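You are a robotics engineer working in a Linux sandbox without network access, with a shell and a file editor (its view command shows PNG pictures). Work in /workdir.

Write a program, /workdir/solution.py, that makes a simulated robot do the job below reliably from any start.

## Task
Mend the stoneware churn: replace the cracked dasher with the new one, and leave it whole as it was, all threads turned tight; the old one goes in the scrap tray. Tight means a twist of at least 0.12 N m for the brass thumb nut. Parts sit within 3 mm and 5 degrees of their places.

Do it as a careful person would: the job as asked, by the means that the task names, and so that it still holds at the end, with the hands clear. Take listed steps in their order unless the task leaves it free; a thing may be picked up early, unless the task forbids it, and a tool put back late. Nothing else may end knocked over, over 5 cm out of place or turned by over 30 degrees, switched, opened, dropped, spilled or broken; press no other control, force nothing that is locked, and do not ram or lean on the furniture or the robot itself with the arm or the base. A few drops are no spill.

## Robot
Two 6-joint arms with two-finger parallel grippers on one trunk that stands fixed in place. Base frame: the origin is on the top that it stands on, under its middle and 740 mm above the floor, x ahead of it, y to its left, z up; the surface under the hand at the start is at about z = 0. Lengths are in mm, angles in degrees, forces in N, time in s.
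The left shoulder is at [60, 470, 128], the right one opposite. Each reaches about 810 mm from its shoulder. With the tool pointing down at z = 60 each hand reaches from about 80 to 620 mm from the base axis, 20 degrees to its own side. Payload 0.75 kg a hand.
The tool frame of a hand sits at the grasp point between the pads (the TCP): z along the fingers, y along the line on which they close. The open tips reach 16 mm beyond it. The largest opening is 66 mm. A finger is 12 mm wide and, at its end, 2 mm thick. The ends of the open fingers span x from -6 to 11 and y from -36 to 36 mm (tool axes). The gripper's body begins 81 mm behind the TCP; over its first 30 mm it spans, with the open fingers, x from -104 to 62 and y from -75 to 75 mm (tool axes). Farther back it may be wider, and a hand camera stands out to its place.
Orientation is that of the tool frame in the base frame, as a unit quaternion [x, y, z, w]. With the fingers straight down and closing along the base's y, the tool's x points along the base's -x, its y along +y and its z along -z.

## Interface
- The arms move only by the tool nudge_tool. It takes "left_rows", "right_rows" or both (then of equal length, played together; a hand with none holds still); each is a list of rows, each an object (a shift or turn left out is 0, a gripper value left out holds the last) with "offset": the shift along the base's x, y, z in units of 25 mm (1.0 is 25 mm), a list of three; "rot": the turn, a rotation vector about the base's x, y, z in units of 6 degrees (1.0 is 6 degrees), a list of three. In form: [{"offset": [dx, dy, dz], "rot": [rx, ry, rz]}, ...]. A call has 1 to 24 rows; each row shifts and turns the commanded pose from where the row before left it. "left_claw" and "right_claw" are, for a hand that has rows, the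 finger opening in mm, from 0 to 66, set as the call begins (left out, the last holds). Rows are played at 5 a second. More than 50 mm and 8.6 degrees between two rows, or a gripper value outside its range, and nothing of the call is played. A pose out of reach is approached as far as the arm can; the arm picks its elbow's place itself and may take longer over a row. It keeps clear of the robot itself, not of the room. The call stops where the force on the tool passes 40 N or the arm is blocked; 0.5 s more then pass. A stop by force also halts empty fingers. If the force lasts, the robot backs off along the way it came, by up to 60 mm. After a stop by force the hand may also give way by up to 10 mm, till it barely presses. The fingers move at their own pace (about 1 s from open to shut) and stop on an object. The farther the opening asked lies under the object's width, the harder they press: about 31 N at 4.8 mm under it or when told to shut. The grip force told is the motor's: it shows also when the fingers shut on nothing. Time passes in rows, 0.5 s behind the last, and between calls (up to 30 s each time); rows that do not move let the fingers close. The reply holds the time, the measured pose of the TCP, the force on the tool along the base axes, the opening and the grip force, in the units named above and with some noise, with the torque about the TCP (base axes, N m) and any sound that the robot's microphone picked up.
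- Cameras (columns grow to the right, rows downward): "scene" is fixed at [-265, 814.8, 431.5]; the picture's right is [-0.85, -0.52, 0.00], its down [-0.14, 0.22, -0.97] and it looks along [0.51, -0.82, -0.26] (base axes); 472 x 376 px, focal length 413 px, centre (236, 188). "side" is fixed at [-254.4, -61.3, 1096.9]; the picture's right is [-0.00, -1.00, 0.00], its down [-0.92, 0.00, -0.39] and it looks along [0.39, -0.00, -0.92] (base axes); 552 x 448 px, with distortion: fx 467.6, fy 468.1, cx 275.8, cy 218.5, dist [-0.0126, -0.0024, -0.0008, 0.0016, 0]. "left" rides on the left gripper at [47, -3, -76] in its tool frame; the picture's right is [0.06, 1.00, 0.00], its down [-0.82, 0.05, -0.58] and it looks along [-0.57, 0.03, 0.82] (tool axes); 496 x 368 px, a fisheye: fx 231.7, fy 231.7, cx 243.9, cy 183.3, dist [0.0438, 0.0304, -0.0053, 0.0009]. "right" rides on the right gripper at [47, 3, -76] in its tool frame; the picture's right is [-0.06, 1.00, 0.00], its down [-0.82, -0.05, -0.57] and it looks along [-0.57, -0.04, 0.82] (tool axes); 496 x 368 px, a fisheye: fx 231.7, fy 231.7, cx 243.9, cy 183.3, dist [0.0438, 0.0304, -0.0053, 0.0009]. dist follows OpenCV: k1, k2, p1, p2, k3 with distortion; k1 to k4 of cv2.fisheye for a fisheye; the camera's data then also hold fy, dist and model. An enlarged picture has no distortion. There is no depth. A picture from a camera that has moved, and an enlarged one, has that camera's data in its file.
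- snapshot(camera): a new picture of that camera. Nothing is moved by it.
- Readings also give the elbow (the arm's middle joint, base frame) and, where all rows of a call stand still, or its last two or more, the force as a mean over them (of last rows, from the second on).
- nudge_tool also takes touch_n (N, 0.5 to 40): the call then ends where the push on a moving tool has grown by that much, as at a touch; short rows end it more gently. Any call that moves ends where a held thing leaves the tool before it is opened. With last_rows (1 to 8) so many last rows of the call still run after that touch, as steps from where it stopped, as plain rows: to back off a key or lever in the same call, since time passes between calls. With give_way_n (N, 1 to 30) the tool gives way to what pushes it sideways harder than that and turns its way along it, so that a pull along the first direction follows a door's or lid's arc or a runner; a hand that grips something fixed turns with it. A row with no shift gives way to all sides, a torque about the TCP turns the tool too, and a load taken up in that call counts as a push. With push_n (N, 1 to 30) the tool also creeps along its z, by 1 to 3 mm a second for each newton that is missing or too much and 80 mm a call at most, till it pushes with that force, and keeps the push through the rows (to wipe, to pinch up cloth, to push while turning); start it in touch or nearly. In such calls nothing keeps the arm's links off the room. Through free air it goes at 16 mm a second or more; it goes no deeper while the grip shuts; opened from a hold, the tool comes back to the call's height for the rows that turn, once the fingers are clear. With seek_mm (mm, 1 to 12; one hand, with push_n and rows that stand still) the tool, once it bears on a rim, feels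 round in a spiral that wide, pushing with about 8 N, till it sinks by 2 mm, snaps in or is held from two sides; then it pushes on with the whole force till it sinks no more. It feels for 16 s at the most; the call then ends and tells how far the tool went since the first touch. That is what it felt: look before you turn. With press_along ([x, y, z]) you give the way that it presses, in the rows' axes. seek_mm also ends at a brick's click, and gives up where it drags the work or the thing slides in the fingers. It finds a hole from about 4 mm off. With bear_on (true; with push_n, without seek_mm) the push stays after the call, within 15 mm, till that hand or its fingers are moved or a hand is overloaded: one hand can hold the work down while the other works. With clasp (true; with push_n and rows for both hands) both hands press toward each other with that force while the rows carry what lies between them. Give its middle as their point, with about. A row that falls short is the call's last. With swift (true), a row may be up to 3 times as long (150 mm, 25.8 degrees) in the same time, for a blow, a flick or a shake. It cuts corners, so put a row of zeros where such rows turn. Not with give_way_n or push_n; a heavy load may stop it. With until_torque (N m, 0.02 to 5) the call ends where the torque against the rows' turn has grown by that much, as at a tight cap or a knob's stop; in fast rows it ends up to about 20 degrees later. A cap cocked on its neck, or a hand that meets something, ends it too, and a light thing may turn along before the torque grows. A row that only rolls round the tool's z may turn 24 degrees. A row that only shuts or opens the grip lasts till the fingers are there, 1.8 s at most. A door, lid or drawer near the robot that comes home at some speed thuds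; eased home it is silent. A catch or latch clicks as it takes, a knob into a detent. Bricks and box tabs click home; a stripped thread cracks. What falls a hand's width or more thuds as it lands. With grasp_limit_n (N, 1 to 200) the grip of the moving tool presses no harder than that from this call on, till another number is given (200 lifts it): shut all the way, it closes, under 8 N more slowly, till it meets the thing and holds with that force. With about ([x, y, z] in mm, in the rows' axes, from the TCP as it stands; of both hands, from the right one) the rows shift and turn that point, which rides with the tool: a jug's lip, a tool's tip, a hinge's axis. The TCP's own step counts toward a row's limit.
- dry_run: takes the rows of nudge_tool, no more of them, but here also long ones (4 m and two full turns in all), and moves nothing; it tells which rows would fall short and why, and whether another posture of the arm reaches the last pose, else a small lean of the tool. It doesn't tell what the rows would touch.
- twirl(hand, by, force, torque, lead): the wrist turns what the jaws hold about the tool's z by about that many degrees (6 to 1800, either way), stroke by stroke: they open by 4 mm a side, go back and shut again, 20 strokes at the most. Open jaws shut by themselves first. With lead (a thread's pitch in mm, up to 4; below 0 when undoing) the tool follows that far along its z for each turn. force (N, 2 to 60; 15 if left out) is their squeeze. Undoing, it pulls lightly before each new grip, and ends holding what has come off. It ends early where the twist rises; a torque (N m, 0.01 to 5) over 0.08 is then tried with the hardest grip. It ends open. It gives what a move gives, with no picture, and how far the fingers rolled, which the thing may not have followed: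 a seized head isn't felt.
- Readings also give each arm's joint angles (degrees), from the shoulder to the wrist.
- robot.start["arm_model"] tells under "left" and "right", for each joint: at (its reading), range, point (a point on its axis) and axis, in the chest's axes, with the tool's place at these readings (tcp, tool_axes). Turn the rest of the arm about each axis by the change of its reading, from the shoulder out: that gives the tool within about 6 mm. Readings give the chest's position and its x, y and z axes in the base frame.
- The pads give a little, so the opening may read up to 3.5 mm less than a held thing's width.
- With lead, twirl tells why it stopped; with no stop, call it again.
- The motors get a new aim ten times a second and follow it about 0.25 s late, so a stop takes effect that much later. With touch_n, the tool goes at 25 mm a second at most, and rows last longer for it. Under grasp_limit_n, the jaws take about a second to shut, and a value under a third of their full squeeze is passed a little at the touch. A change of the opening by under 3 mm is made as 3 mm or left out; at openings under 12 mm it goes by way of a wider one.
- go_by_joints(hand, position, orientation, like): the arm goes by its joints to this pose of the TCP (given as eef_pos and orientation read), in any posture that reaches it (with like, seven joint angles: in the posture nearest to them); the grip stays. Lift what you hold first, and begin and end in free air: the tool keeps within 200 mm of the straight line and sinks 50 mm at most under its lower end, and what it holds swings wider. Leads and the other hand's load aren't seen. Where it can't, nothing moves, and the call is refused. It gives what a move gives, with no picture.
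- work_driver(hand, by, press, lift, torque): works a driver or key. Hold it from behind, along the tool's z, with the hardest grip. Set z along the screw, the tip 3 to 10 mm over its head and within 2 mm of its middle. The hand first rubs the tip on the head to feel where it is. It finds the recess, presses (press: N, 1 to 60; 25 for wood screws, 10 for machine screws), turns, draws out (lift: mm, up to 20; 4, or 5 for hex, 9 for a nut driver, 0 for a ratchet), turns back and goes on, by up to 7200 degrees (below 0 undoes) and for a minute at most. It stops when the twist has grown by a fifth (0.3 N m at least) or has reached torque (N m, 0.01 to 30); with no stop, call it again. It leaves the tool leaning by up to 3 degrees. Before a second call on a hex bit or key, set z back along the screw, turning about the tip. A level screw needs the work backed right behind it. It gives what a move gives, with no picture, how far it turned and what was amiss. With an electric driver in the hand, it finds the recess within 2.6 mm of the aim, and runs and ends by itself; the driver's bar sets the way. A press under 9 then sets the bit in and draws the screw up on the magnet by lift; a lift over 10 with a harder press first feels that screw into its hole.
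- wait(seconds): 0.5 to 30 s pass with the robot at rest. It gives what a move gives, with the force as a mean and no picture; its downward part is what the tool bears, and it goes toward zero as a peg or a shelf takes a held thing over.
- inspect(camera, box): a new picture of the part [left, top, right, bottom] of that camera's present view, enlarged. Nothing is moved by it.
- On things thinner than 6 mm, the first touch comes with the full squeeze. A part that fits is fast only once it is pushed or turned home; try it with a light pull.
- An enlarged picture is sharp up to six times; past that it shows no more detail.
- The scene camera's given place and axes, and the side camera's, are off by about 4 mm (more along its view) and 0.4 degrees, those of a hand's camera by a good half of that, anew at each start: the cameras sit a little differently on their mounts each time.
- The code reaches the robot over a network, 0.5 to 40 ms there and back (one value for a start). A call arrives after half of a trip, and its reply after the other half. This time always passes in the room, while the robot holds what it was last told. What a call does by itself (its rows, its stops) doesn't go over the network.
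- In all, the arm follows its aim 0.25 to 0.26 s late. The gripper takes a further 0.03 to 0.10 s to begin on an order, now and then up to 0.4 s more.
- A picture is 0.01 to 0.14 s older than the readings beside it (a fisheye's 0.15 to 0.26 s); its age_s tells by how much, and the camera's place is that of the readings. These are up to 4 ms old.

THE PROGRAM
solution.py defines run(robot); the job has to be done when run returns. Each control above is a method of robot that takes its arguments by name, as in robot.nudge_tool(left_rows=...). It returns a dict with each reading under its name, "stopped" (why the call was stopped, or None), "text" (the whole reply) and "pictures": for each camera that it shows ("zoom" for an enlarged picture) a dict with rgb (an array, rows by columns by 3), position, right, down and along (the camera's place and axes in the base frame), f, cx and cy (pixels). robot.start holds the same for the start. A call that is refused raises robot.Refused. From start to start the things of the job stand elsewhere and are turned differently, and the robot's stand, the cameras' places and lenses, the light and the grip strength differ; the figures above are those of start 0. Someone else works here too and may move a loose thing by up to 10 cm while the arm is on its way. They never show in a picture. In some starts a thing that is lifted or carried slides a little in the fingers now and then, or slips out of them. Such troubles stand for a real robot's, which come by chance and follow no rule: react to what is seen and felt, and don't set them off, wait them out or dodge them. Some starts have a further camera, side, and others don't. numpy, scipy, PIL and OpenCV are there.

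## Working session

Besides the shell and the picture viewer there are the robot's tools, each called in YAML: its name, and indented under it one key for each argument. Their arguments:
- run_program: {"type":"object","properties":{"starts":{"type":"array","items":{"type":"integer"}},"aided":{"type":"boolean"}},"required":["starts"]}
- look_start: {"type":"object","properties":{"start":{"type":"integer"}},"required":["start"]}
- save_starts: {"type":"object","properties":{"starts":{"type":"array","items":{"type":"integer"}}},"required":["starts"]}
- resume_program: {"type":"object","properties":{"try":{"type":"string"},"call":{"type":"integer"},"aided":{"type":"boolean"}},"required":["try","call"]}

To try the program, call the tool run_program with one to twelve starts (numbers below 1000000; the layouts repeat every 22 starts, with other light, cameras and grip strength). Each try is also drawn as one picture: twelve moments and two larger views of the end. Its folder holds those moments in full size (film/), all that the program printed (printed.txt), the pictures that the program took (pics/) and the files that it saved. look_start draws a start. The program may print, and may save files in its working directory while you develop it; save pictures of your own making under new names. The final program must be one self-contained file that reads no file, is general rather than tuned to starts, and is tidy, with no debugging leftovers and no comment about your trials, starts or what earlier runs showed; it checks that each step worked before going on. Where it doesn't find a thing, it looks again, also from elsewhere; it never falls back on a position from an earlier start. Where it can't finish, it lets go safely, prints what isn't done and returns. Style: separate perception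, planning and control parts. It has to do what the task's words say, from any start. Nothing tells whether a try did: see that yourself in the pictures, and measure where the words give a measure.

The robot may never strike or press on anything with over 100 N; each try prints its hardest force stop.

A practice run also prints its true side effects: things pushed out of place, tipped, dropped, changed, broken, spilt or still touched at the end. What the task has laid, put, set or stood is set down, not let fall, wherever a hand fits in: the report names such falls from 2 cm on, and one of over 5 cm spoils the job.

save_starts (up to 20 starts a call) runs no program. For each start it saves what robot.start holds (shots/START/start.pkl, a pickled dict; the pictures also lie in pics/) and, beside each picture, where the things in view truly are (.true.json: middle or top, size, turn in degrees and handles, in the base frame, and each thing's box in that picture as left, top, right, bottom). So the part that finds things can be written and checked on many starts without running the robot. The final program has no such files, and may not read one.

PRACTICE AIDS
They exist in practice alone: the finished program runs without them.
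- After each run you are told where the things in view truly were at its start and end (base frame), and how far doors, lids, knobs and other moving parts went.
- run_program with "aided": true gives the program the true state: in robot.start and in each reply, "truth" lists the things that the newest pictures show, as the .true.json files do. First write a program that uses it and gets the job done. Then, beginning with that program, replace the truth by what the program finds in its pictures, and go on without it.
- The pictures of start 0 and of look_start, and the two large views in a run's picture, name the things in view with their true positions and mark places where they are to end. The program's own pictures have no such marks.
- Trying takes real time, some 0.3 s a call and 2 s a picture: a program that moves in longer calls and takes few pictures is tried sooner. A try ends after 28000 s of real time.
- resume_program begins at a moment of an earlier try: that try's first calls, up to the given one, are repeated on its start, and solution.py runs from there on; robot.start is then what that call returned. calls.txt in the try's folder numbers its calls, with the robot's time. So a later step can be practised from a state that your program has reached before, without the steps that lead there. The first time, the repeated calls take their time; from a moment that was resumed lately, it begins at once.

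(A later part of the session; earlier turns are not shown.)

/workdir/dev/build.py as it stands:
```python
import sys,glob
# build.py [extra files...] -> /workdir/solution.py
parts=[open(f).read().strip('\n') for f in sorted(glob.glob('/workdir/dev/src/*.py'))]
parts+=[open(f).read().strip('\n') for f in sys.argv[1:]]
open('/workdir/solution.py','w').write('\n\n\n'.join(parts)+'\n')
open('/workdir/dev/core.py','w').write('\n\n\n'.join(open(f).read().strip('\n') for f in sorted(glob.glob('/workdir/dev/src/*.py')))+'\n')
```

View /workdir/view/a.png

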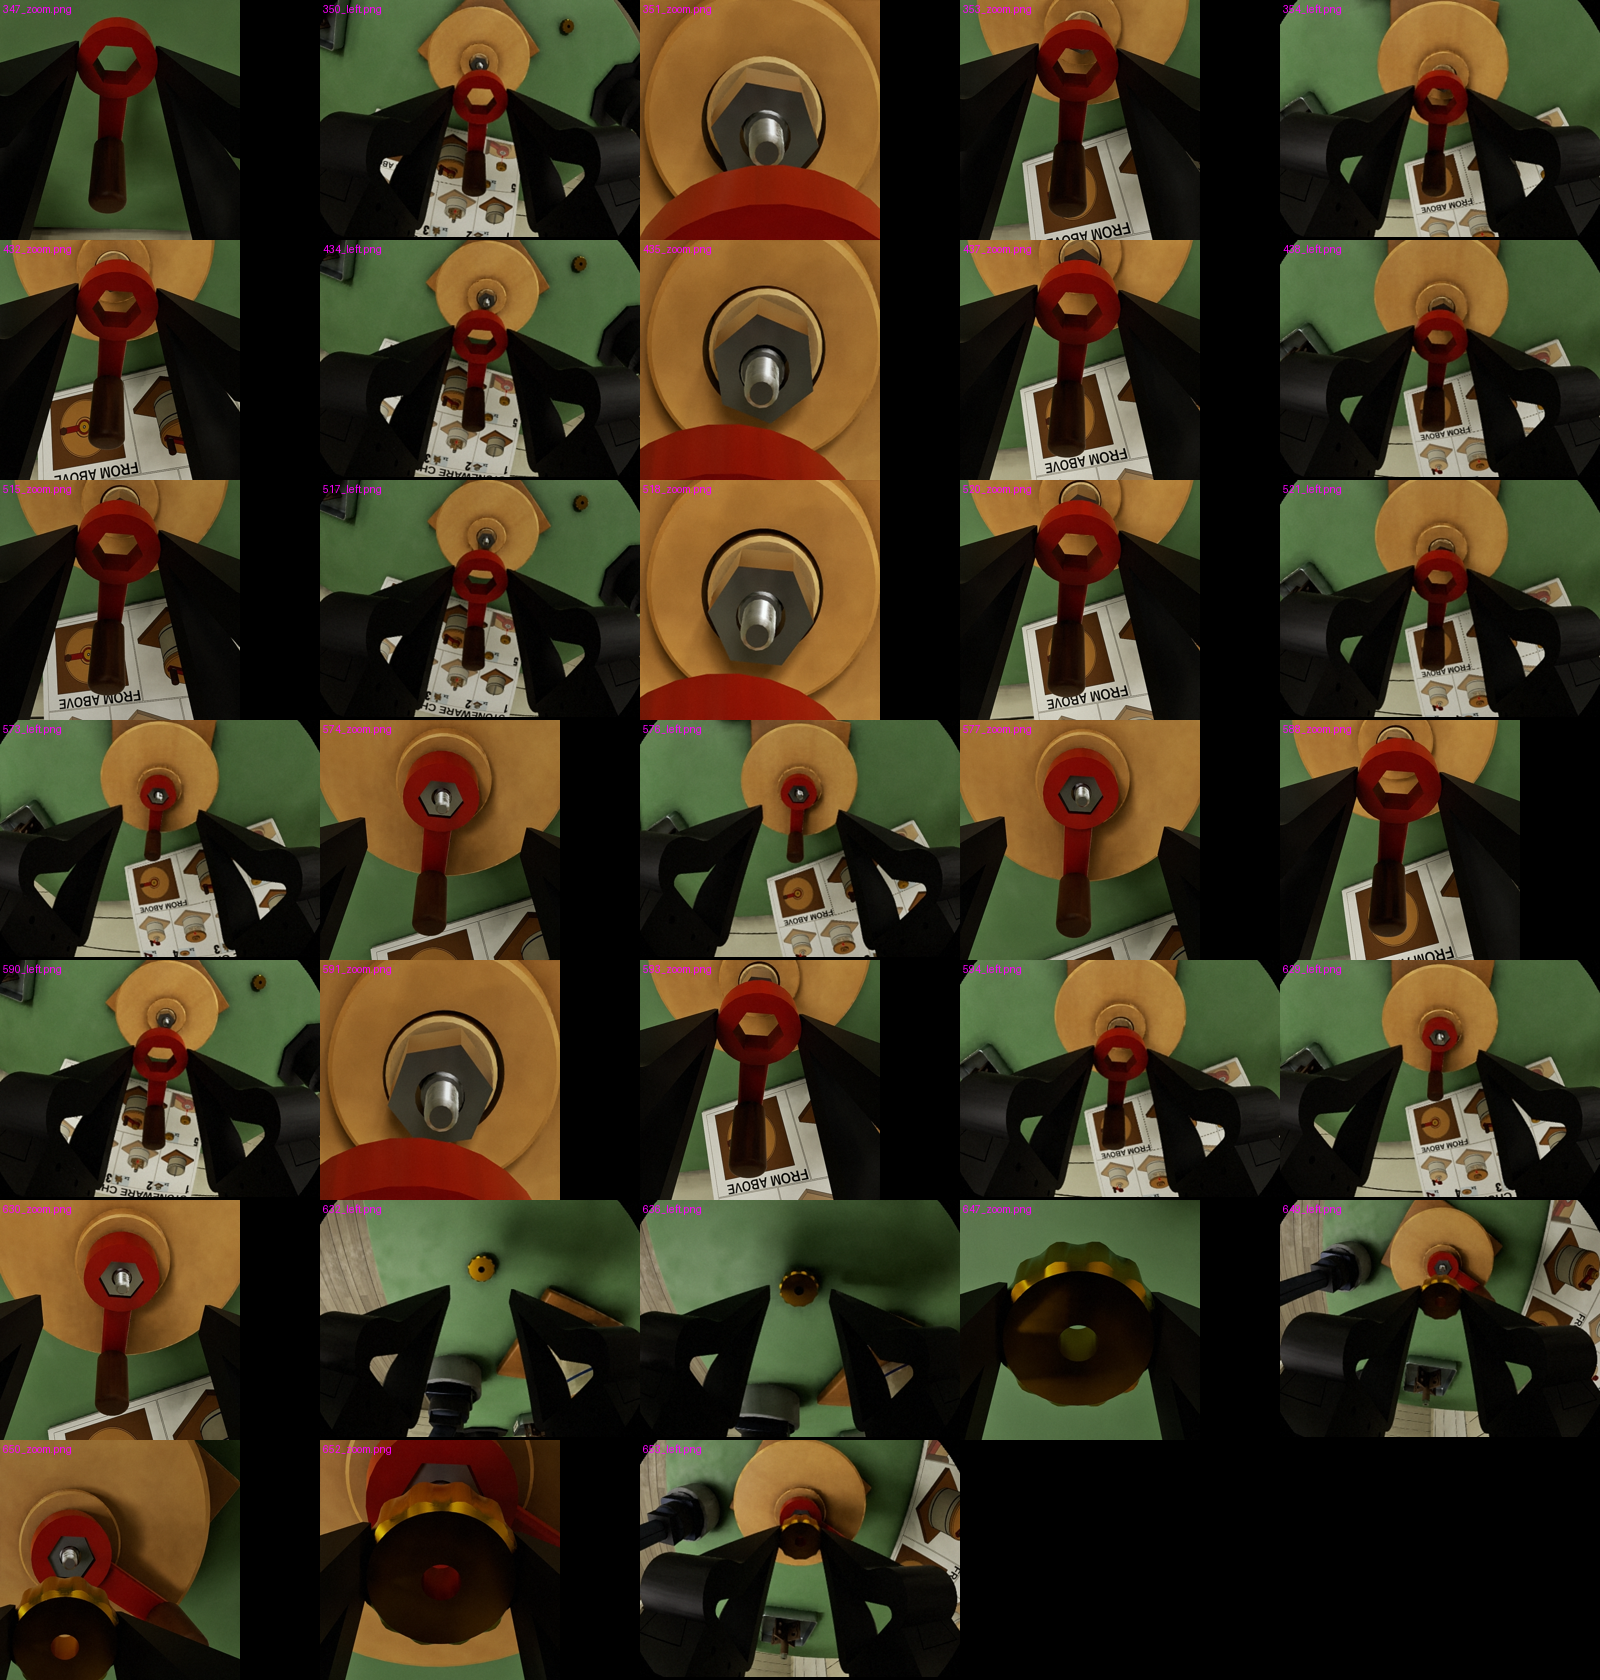

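```bash
cd /workdir/dev && cat dbg.py && python build.py dbg.py tape.py && cat ../tools/l.py ../tools/fr.py
```

```text
# ---- development logging ----
import pickle,traceback,functools,sys,time
WALL=open('wall.txt','w')
np.set_printoptions(precision=1,suppress=True,linewidth=250)
LOG=open('log.txt','w');DEPTH=[0];TRUTH={}
TN={'churn':'stoneware churn','tray':'scrap tray','new dasher':'new dasher','old dasher':'cracked dasher','lid':'wooden churn lid','crank':'red churn crank','nut':'brass thumb nut','leaflet':'leaflet'}
def log(*a): print(TAPE.n,'%.1f %.1f'%(time.time()%1e5,time.process_time()),a[0],file=WALL,flush=True);print('%4d'%TAPE.n,' '*DEPTH[0],*a,file=LOG,flush=True)
def fm(x):
    if isinstance(x,np.ndarray) and x.shape==(4,4):return '<%s|%.0f t%.1f>'%(x[:3,3],yaw_of(x),min(tilt_of(x),180-tilt_of(x)))
    if isinstance(x,Arm):return x.hand
    if callable(x):return getattr(x,'__name__','step')
    if isinstance(x,Sight):return 'sight'
    if isinstance(x,(list,tuple)):return '('+','.join(fm(y) for y in x[:4])+')'
    if isinstance(x,float):return '%.2f'%x
    return str(x)
def tru(name):
    t=TRUTH.get(TN.get(name))
    return '' if not t else 'TRUE(%d) %s z%s yaw %s tilt %s'%(t['n'],t['centre'][:2],t['foot_top_z'],t['yaw'],t['tilt'])
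def traced(cls,name):
    f=getattr(cls,name)
    @functools.wraps(f)
    def g(s,*a,**k):
        log('>',name,*[fm(x) for x in a]);DEPTH[0]+=1
        try:r=f(s,*a,**k)
        except Exception as e:
            DEPTH[0]-=1;log('!',name,repr(e));raise
        DEPTH[0]-=1
        if r is not None:log('<',name,fm(r))
        return r
    setattr(cls,name,g)
for n in list(vars(Job)):
    if not n.startswith('_') and callable(vars(Job)[n]) and not isinstance(vars(Job)[n],staticmethod) and n not in('use','churn_arm','spot','check','gauge','gauge_held','seat_pose','over_nut','arrived','rest','placing','target','feel','turn_nut'):traced(Job,n)
_note=Arm.note
def note(s,reply):
    _note(s,reply)
    for t in reply.get('truth') or []:
        if 'centre' in t:TRUTH[t['name']]={**t,'n':TAPE.n}
Arm.note=note
_play=Arm.play
def play(s,rows,claw=None,**o):
    r=_play(s,rows,claw,**o);fr=sys._getframe(1);chain=[]
    while fr and len(chain)<3:
        if fr.f_code.co_name not in('follow','move','g'):chain.append(fr.f_code.co_name)
        fr=fr.f_back
    MSG[:]=['.',s.hand[0],chain[0],fm(s.pose),'F',np.round(s.force).astype(int),'Tz %.2f'%s.torque[2],'op %.1f'%s.opening,s.reply['stopped'] or '']
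    if chain[0]!='step' or not r:log(*MSG)
    return r
MSG=[]
Arm.play=play
_step=Stroke.step
def step(st,goal,length,lean=.7):
    _step(st,goal,length,lean);log('.',MSG[1],'s%.1f'%length,MSG[3],MSG[5],'gap %.1f %s lag %.1f push %.0f'%(st.gap(goal),(st.miss(goal)-st.shift)[:2],st.lag,st.push),'aim %s'%-st.shift[:2] if st.shift.any() else '')
Stroke.step=step
def draw(view,items,blockers=(),sc=2):
    im=cv2.resize(view.rgb,None,fx=sc,fy=sc,interpolation=cv2.INTER_CUBIC)
    for shape,T in items:
        P,tg,w,_=view.visible(shape,T,blockers)
        if not len(P):continue
        uv,n=view.project(T,P,tg);off,st=view.edges_near(uv,n,2)
        for q,o,s in zip(uv,off,st):
            cv2.circle(im,tuple(np.round(((q+.5)*sc-.5)*8).astype(int)),12,(0,255,255) if abs(o)<1 and s>5 else (255,0,255),-1,cv2.LINE_AA,3)
    return im
FITS=[]
_fit=View.fit
def fit(s,*a,**k):
    r=_fit(s,*a,**k);FITS.append(r);return r
View.fit=fit
def watched(name):
    f=getattr(Scene,name)
    def g(s,sight,thing,*a):
        del FITS[:];old=s.pose(thing) if thing in s.names() else None
        r=f(s,sight,thing,*a);b=FITS[-1] if name=='observe' else max(FITS,key=lambda x:x.match,default=Fit(0,0,0,0))
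        known=thing in s.names()
        log('#',name,thing,r,'m %.2f s %.2f'%(b.match,b.seen),fm(s.pose(thing)) if known else '','d %s'%log6(inv(old)@s.pose(thing)) if old is not None and known else '','off '+fm(s.riding[thing][1]) if name=='measure' else '',tru(thing))
        if known and os.environ.get('DRAW'):
            im=draw(sight.view,[(s.shape(thing),s.relative(sight,thing))],s.blockers(sight,thing));cv2.putText(im,'%d %s %s %.2f'%(TAPE.n,name,thing,b.match),(5,28),0,1,(255,255,0),2)
            cv2.imwrite('f%04d_%s_%s.jpg'%(TAPE.n,name,thing.replace(' ','')),im[:,:,::-1])
        return r
    setattr(Scene,name,g)
for n in('observe','measure','find','find_on_churn','find_fallen'):watched(n)
_run0=run
def run(robot):
    try:_run0(robot)
    except Exception:
        log(traceback.format_exc());print(traceback.format_exc().strip().split('\n')[-1][-200:])
#!/usr/bin/env python
# l.py RUN from to [filter-regex] : compact log view
import sys,re,glob
run=glob.glob('/workdir/runs/'+sys.argv[1]+'*')[0];a=int(sys.argv[2]) if sys.argv[2:] else 0;b=int(sys.argv[3]) if sys.argv[3:] else 9999;f=sys.argv[4] if sys.argv[4:] else '.'
for l in open(run+'/log.txt'):
    m=re.match(r' *(\d+) ',l)
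    if not m or not a<=int(m[1])<=b or not re.search(f,l):continue
    l=re.sub(r' +',' ',l.strip()).replace('[ ','[').replace(' ]',']').replace('-0. ','0 ').replace('. ',' ').replace('.]',']').replace(' True','').replace('.0,',',').replace('.0]',']')
    if not sys.argv[5:]:l=re.sub(r'TRUE.*','',l)
    print(l[:230])
import sys,glob,re
for run in sorted(sum([glob.glob('/workdir/runs/'+a+'*') for a in sys.argv[1:]],[])):
    out=[];cur=None
    try:L=open(run+'/log.txt').read().split('\n')
    except FileNotFoundError:continue
    for l in L:
        m=re.search(r'> fit_on \w+ (.*)',l)
        if m:cur=[m[1].split()[-1],0,0,''];out.append(cur)
        elif re.search(r'> let_go|! fit_on',l):
            if cur and '!' in l:cur[3]='!'
            cur=None
        elif cur and re.search(r's(-1.0|0.9) ',l):cur[1]+=1
        elif cur and ' relax ' in l:cur[2]+=1
    print(run.split('/')[-1],' '.join('%s:%d/%d%s'%tuple(c) for c in out))
```

run_program:
  starts: [90]

```text
start 90: the program ran to its end; ended at 598 s after 444 calls; force stops 0; side effects: none; picture: runs/078_start90/film.png
truly, at the start (base frame, mm): stoneware churn middle [184.0, 65.0, 77.0], turned -19.0 degrees; new dasher middle [31.0, -269.0, 56.0], turned -153.0 degrees; wooden churn lid middle [184.0, 65.0, 114.0], turned -19.0 degrees; red churn crank middle [209.0, 56.0, 149.0], turned -19.0 degrees; brass thumb nut middle [184.0, 65.0, 148.0], turned -19.0 degrees; crock scrap top [246.0, -313.0, 4.0], turned -87.0 degrees; leaflet middle [489.0, 125.0, 133.0], turned -78.0 degrees; scrap tray middle [246.0, -313.0, 18.0], turned -87.0 degrees
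truly, at the end (base frame, mm): stoneware churn middle [183.0, 65.0, 77.0], turned -20.0 degrees; new dasher middle [184.0, 64.0, 86.0], turned 159.0 degrees; wooden churn lid middle [184.0, 65.0, 114.0], turned -20.0 degrees; red churn crank middle [208.0, 55.0, 149.0], turned -22.0 degrees; brass thumb nut middle [183.0, 65.0, 148.0], turned 59.0 degrees; cracked dasher middle [244.0, -309.0, 60.0], turned -43.0 degrees; crock scrap top [246.0, -313.0, 4.0], turned -87.0 degrees; scrap tray middle [246.0, -313.0, 18.0], turned -87.0 degrees; leaflet middle [489.0, 125.0, 133.0], turned -78.0 degrees
The churn is mended.
```

```bash
cd /workdir; python tools/fr.py 071 076 078; cd dev; python build.py; cat src/30_estimate.py | head -150
```

```text
071_start60 dasher:0/0 lid:0/0 crank:7/1 nut:0/0
071_start61 dasher:110/6 lid:0/0 crank:5/1 nut:0/0
071_start62 dasher:0/0 lid:0/0 crank:6/1 nut:0/0
071_start63 dasher:0/0 lid:0/0 lid:8/1! lid:12/2 crank:0/0 nut:5/1
071_start64 dasher:0/0 lid:0/0 crank:0/0 nut:0/0
071_start65 dasher:0/0 lid:9/1! lid:0/0! lid:0/0! lid:0/0 crank:0/0 nut:10/1
071_start66 dasher:0/0 lid:0/0 crank:0/0!
071_start67 dasher:111/3 lid:0/0 crank:0/0 nut:0/0
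071_start68 dasher:0/0 lid:23/1 crank:0/0 nut:0/0
071_start69 dasher:0/0 lid:0/0! lid:0/0! lid:0/0 crank:25/3 nut:7/1
071_start70 dasher:0/0 lid:0/0 crank:6/1 crank:3/1 nut:0/0
071_start71 dasher:0/0 lid:0/0 crank:0/0 nut:0/0
076_start72 dasher:0/0 lid:5/1 crank:0/0 nut:0/0
076_start73 dasher:0/0 lid:0/0 crank:0/0 nut:0/0
076_start74 dasher:0/0! dasher:0/0 lid:5/1 crank:0/0 nut:0/0
076_start75 dasher:0/0 lid:10/1 crank:0/0 nut:0/0
076_start76 dasher:5/1 lid:10/2 crank:4/1 nut:0/0
076_start77 dasher:0/0 lid:0/0 crank:0/0 nut:0/0
076_start78 dasher:0/0! dasher:0/0 lid:6/1 crank:19/1 nut:0/0
076_start79 dasher:0/0 lid:10/2 crank:0/0 nut:0/0
076_start80 dasher:0/0 lid:10/1 crank:13/2 nut:0/0
076_start81 dasher:0/0 lid:0/0 crank:0/0 nut:0/0
076_start82 dasher:0/0 lid:0/0 crank:0/0 nut:0/0
076_start83 dasher:0/0 lid:0/0 crank:0/0 nut:0/0
078_start90 dasher:0/0 lid:12/2 crank:10/1 nut:0/0
# ============================================================================
# Perception: where the hands and the things truly are
# ============================================================================

class Linkage:
    """The joints of one arm, found in closed form from the pose of its tool."""

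    def __init__(self, start, hand):
        model = start["arm_model"][hand]
        chest = frame(start["chest position"], np.array(start["chest axes"], float).T)
        points = apply(chest, list(model["point"]) + [model["tcp"]])
        self.shoulder = points[1]
        self.upper, self.fore, self.hand = norm(np.diff(points[1::2], axis=0))

    def wrist(self, T):
        return T[:3, 3] - self.hand * T[:3, 2]

    def joints(self, T):
        """A point on each joint's axis, and the axes."""
        wrist = self.wrist(T)
        span = wrist - self.shoulder
        length = min(norm(span), self.upper + self.fore - 1)
        across = unit(np.cross(UP, span))
        along = (length ** 2 + self.upper ** 2 - self.fore ** 2) / (2 * length)
        elbow = self.shoulder + along * unit(span) + np.sqrt(self.upper ** 2 - along ** 2) * np.cross(unit(span), across)
        fore = unit(wrist - elbow)
        return ([self.shoulder, self.shoulder, elbow, wrist, wrist, wrist],
                [UP, across, across, fore, unit(np.cross(fore, T[:3, 2])), T[:3, 2]])

    def angles(self, T):
        """The angles of the joints, each from some zero."""
        points, (_, across, _, fore, hinge, along) = self.joints(T)
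        upper = points[2] - points[1]
        turns = (((0, 1, 0), across, UP), (UP, upper, across), (upper, fore, across),
                 (across, hinge, fore), (fore, along, hinge), (hinge, T[:3, 1], along))
        return np.degrees([np.arctan2(np.cross(a, b) @ axis, np.dot(a, b)) for a, b, axis in turns])

    def slack(self, T):
        """The middle and half the width of the range by which an order may lead each joint without moving it."""
        out = norm((self.wrist(T) - self.shoulder)[:2])
        return np.array([[0, (185 - out) / 220, -0.25, 0, 0, 0], [0.25, 0.2 + out / 420, 0.45, 0.3, 0.4, 0]])

    def stretch(self, T):
        """The share of the arm's length that a pose needs. The sag takes up some of it."""
        return norm(self.wrist(T) - self.shoulder + 18 * UP) / (self.upper + self.fore)

    def strain(self, T):
        """How awkward a pose is for the arm; infinite if it is out of range."""
        span, stretch = self.wrist(T) - self.shoulder, self.stretch(T)
        if stretch > 0.985 or norm(span) < 190 or norm(span[:2]) < 125:
            return np.inf
        _, (_, across, _, fore, hinge, along) = self.joints(T)
        pitch, twist, roll = np.degrees(np.arccos(np.clip([fore @ along, across @ hinge, hinge @ T[:3, 1]], -1, 1)))
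        if not 24 < pitch < 120 or twist > 75 or roll > 163:
            return np.inf
        return max(stretch - 0.9, 0) * 12 + twist / 60 + (roll / 180) ** 2

    def bent(self, T, offsets):
        """Where the tool is if the joints are off their readings by these angles."""
        result = np.eye(4)
        for point, axis, offset in zip(*self.joints(T), offsets):
            axes = turn(axis * offset)
            result = result @ frame(point - axes @ point, axes)
        return result @ T


class World:
    """A Kalman filter over the errors of both arms and the poses of the things that stand about.

    Each arm has six joint offsets, a shift of its readings, and the pose of its camera on the tool.
    Each thing has a pose. All are kept as changes to a reference.
    """
    ARM_DOUBT = [1.5, 1.5, 1.5, 2.0, 2.0, 4.0, 4.0, 2.0, 1.0]
    MOUNT_DOUBT = [0.25, 0.25, 0.4, 0.15, 0.15, 0.15]

    def __init__(self, start):
        self.links = {hand: Linkage(start, hand) for hand in HANDS}
        self.state, self.doubt = np.zeros(0), np.zeros((0, 0))
        self.slots, self.reference = {}, {}

    def enter(self, name, reference, deviations):
        """Add an entry to the filter, or begin it anew."""
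        if name not in self.slots:
            self.slots[name] = np.arange(len(deviations)) + len(self.state)
            self.state = np.pad(self.state, (0, len(deviations)))
            self.doubt = np.pad(self.doubt, (0, len(deviations)))
        slot = self.slots[name]
        self.reference[name], self.state[slot] = reference, 0
        self.doubt[slot, :] = self.doubt[:, slot] = 0
        self.doubt[slot, slot] = np.square(deviations)

    def enter_arm(self, hand, mount):
        self.enter(hand, None, self.ARM_DOUBT)
        self.enter(hand + " camera", mount, self.MOUNT_DOUBT)

    def pose(self, name, state=None):
        return self.reference[name] @ exp6((self.state if state is None else state)[self.slots[name]])

    def tool(self, hand, reading, state=None):
        """The true pose of a tool whose pose is read."""
        errors = (self.state if state is None else state)[self.slots[hand]]
        return frame(errors[6:]) @ self.links[hand].bent(reading, errors[:6])

    def reading_at(self, hand, goal):
        """The pose that is read when the tool truly is at the goal."""
        reading = goal
        for _ in range(4):
            reading = reading @ inv(self.tool(hand, reading)) @ goal
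        return reading

    def camera(self, hand, reading, state=None):
        return self.tool(hand, reading, state) @ self.pose(hand + " camera", state)

    def expect(self, hand, reading, name):
        """The pose of a thing in a hand's camera, and its derivative by the state."""
        def relative(state):
            return inv(self.camera(hand, reading, state)) @ self.pose(name, state)

        T = relative(self.state)
        slopes = np.zeros((6, len(self.state)))
        for i in np.concatenate([self.slots[key] for key in (hand, hand + " camera", name)]):
            state = self.state.copy()
            state[i] += SMALL_STEP
            slopes[:, i] = log6(inv(T) @ relative(state)) / SMALL_STEP
        return T, slopes

    def loosen(self, name, deviations):
        slot = self.slots[name][:len(deviations)]
        self.doubt[slot, slot] += np.square(deviations)

    def learn(self, sight, name, fit):
        """Move towards a fit that was made with a loose guess, unless it can't be true."""
        guess, slopes = self.expect(sight.hand, sight.reading, name)
        change = log6(inv(guess) @ nearest_turn(fit.pose, guess, KINDS[name].period))
        weight = np.linalg.inv(slopes @ self.doubt @ slopes.T + fit.doubt + model_doubt(name, guess))
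        plausible = change @ weight @ change < 40
        if plausible:
            self.state = self.state + self.doubt @ slopes.T @ weight @ change
        return plausible

    def observe(self, sight, name, shape, blockers):
        """Fit a thing where it is expected and, if its outline matches, learn from it."""
        saved = self.state.copy()
        for final in (False, True):
            guess, slopes = self.expect(sight.hand, sight.reading, name)
            doubt = slopes @ self.doubt @ slopes.T + model_doubt(name, guess)
            fit = (sight.view.fit if final else sight.view.fit_in_depth)(shape, guess, doubt, blockers)
            change = log6(inv(guess) @ fit.pose)
            gain = self.doubt @ slopes.T @ np.linalg.inv(doubt)
            self.state = self.state + gain @ change
```

```bash
cd /workdir; awk '{printf "%s:%s:%s ", $1,$2,substr($4,1,3)}' runs/077_start90/calls.txt | tr ' ' '\n' | sed -n '295,420p' | tr '\n' ' '; echo; cat runs/077_start90/pics/354_left.json; cat runs/077_start90/pics/353_zoom.json; cat runs/077_start90/pics/351_zoom.json; python tools/l.py 078 0 9999 'fit_on' | head -20
```

```text
295:408.1:sna 296:409.1:nud 297:410.1:nud 298:410.8:nud 299:410.8:sna 300:411.7:nud 301:412.4:nud 302:413.2:nud 303:414.7:nud 304:415.4:nud 305:416.2:nud 306:416.9:nud 307:417.6:nud 308:418.4:nud 309:419.1:nud 310:419.1:ins 311:424.9:nud 312:425.9:nud 313:425.9:sna 314:425.9:ins 315:429.0:nud 316:429.1:ins 317:429.1:sna 318:429.9:nud 319:430.6:nud 320:431.4:nud 321:432.1:nud 322:432.8:nud 323:433.6:nud 324:434.3:nud 325:435.0:nud 326:435.8:nud 327:436.5:nud 328:437.2:nud 329:438.2:nud 330:438.9:nud 331:439.6:nud 332:440.7:nud 333:441.4:nud 334:442.3:nud 335:443.1:nud 336:443.8:nud 337:444.7:nud 338:445.5:nud 339:446.2:nud 340:447.1:nud 341:447.9:nud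 342:448.8:nud 343:449.7:nud 344:450.5:nud 345:451.4:nud 346:452.2:nud 347:453.0:nud 348:453.9:nud 349:454.6:nud 350:455.4:nud 351:456.3:nud 352:457.1:nud 353:458.0:nud 354:458.9:nud 355:459.7:nud 356:460.6:nud 357:461.5:nud 358:462.3:nud 359:463.2:nud 360:463.9:nud 361:464.8:nud 362:465.7:nud 363:466.4:nud 364:467.4:nud 365:468.3:nud 366:469.1:nud 367:470.0:nud 368:470.9:nud 369:471.7:nud 370:472.6:nud 371:473.3:nud 372:474.4:nud 373:475.3:nud 374:476.0:nud 375:477.0:nud 376:477.9:nud 377:478.6:nud 378:479.6:nud 379:480.5:nud 380:481.3:nud 381:482.2:nud 382:483.1:nud 383:484.1:nud 384:485.2:nud 385:485.9:nud 386:486.9:nud 387:487.6:nud 388:488.4:nud 389:489.1:nud 390:489.8:nud 391:490.5:nud 392:490.6:ins 393:493.6:nud 394:493.6:sna 395:493.8:ins 396:497.1:nud 397:497.1:ins 398:497.2:sna 399:498.1:nud 400:498.8:nud 401:499.5:nud 402:500.2:nud 403:501.0:nud 404:501.7:nud 405:502.4:nud 406:503.2:nud 407:503.9:nud 408:504.6:nud 409:505.4:nud 410:506.3:nud 411:507.0:nud 412:507.8:nud 413:508.7:nud 414:509.4:nud 415:510.6:nud 416:511.3:nud 417:512.0:nud 418:513.0:nud 419:513.7:nud 420:514.4:nud 
{"position": [138.3, 74.0, 265.5], "right": [0.2343, 0.9698, -0.0689], "down": [0.8257, -0.161, 0.5407], "along": [0.5132, -0.1834, -0.8384], "f": 231.7, "cx": 243.9, "cy": 183.3, "fy": 231.7, "dist": [0.0438, 0.0304, -0.0053, 0.0009], "model": "fisheye", "age_s": 0.235}{"position": [138.3, 74.0, 265.5], "right": [0.2343, 0.9698, -0.0689], "down": [0.8257, -0.161, 0.5407], "along": [0.5132, -0.1835, -0.8384], "f": 452.2, "cx": 232.9, "cy": 190.9, "age_s": 0.242}{"position": [144.0, 42.1, 315.5], "right": [-0.5044, 0.8634, -0.0105], "down": [0.735, 0.4357, 0.5196], "along": [0.4531, 0.2544, -0.8543], "f": 1825.2, "cx": 232.9, "cy": 950.5, "age_s": 0.239}198 > fit_on right new dasher
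249 > fit_on left lid
310 > fit_on left crank
364 > fit_on left nut
```

```bash
cd /workdir; cat > solution.py <<'E'
def run(robot):
    s = robot.start
    print({k: s[k] for k in s if k.startswith("left_")})
    r = robot.snapshot(camera="left")
    for t in r.get("truth") or []:
        print(t)
    robot.inspect(camera="left", box=[190, 100, 300, 210])
    robot.inspect(camera="left", box=[140, 60, 360, 300])
    robot.snapshot(camera="scene")
E
```

```text
(no output)
```

resume_program:
  try: "077_start90"
  call: 327
  aided: true

```text
start 90: the program ran to its end; ended at 437 s after 4 calls; force stops 0; side effects: crock crank is still touched; picture: runs/079_start90/film.png
truly, at the start (base frame, mm): stoneware churn middle [184.0, 65.0, 77.0], turned -19.0 degrees; new dasher middle [31.0, -269.0, 56.0], turned -153.0 degrees; wooden churn lid middle [184.0, 65.0, 114.0], turned -19.0 degrees; red churn crank middle [209.0, 56.0, 149.0], turned -19.0 degrees; brass thumb nut middle [184.0, 65.0, 148.0], turned -19.0 degrees; crock scrap top [246.0, -313.0, 4.0], turned -87.0 degrees; leaflet middle [489.0, 125.0, 133.0], turned -78.0 degrees; scrap tray middle [246.0, -313.0, 18.0], turned -87.0 degrees
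truly, at the end (base frame, mm): stoneware churn middle [185.0, 66.0, 77.0], turned -18.0 degrees; new dasher middle [186.0, 66.0, 86.0], turned 140.0 degrees; wooden churn lid middle [187.0, 66.0, 114.0], turned -17.0 degrees; red churn crank middle [214.0, 57.0, 162.0], turned -19.0 degrees; brass thumb nut middle [49.0, 190.0, 6.0], turned 45.0 degrees; cracked dasher middle [245.0, -311.0, 60.0], turned -44.0 degrees; crock scrap top [246.0, -313.0, 4.0], turned -87.0 degrees; leaflet middle [489.0, 125.0, 133.0], turned -78.0 degrees; scrap tray middle [246.0, -313.0, 18.0], turned -87.0 degrees
{'left_eef_pos': [183.4, 59.9, 166.0], 'left_orientation': [0.148, 0.988, -0.028, -0.012], 'left_force': [-0.7, 4.3, -3.6], 'left_wrist_torque': [-0.09, 0.06, 0.01], 'left_opening': 33.5, 'left_grip_force': 33.0, 'left_joint angles': [72.0, 12.5, 0.0, 85.6, 2.7, 79.6, 54.4], 'left_elbow': [97.9, 352.7, 407.9]}
{'name': 'stoneware churn', 'centre': [185.0, 66.0, 77.0], 'size': [180.0, 160.0, 153.0], 'yaw': -18.0, 'tilt': 0, 'foot_top_z': [0.0, 153.0]}
{'name': 'new dasher', 'centre': [186.0, 66.0, 86.0], 'size': [100.0, 100.0, 111.0], 'yaw': 140.0, 'tilt': 0, 'foot_top_z': [30.0, 141.0]}
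{'name': 'wooden churn lid', 'centre': [187.0, 66.0, 114.0], 'size': [132.0, 132.0, 28.0], 'yaw': -17.0, 'tilt': 0, 'foot_top_z': [100.0, 128.0]}
{'name': 'red churn crank', 'centre': [213.0, 57.0, 162.0], 'size': [81.0, 35.0, 42.0], 'yaw': -19.0, 'tilt': 1, 'foot_top_z': [141.0, 184.0]}
{'name': 'brass thumb nut', 'centre': [49.0, 190.0, 6.0], 'size': [27.0, 27.0, 12.0], 'yaw': 45.0, 'tilt': 0, 'foot_top_z': [0.0, 12.0]}
{'name': 'crock scrap', 'top': [246.0, -313.0, 4.0], 'size': [164.0, 144.0], 'yaw': -87.0}
{'name': 'leaflet', 'centre': [489.0, 125.0, 133.0], 'size': [420.0, 193.0, 265.0], 'yaw': -78.0, 'tilt': 0, 'foot_top_z': [0.0, 265.0]}
{'name': 'scrap tray', 'centre': [246.0, -313.0, 18.0], 'size': [170.0, 150.0, 35.0], 'yaw': -87.0, 'tilt': 0, 'foot_top_z': [0.0, 35.0]}
```

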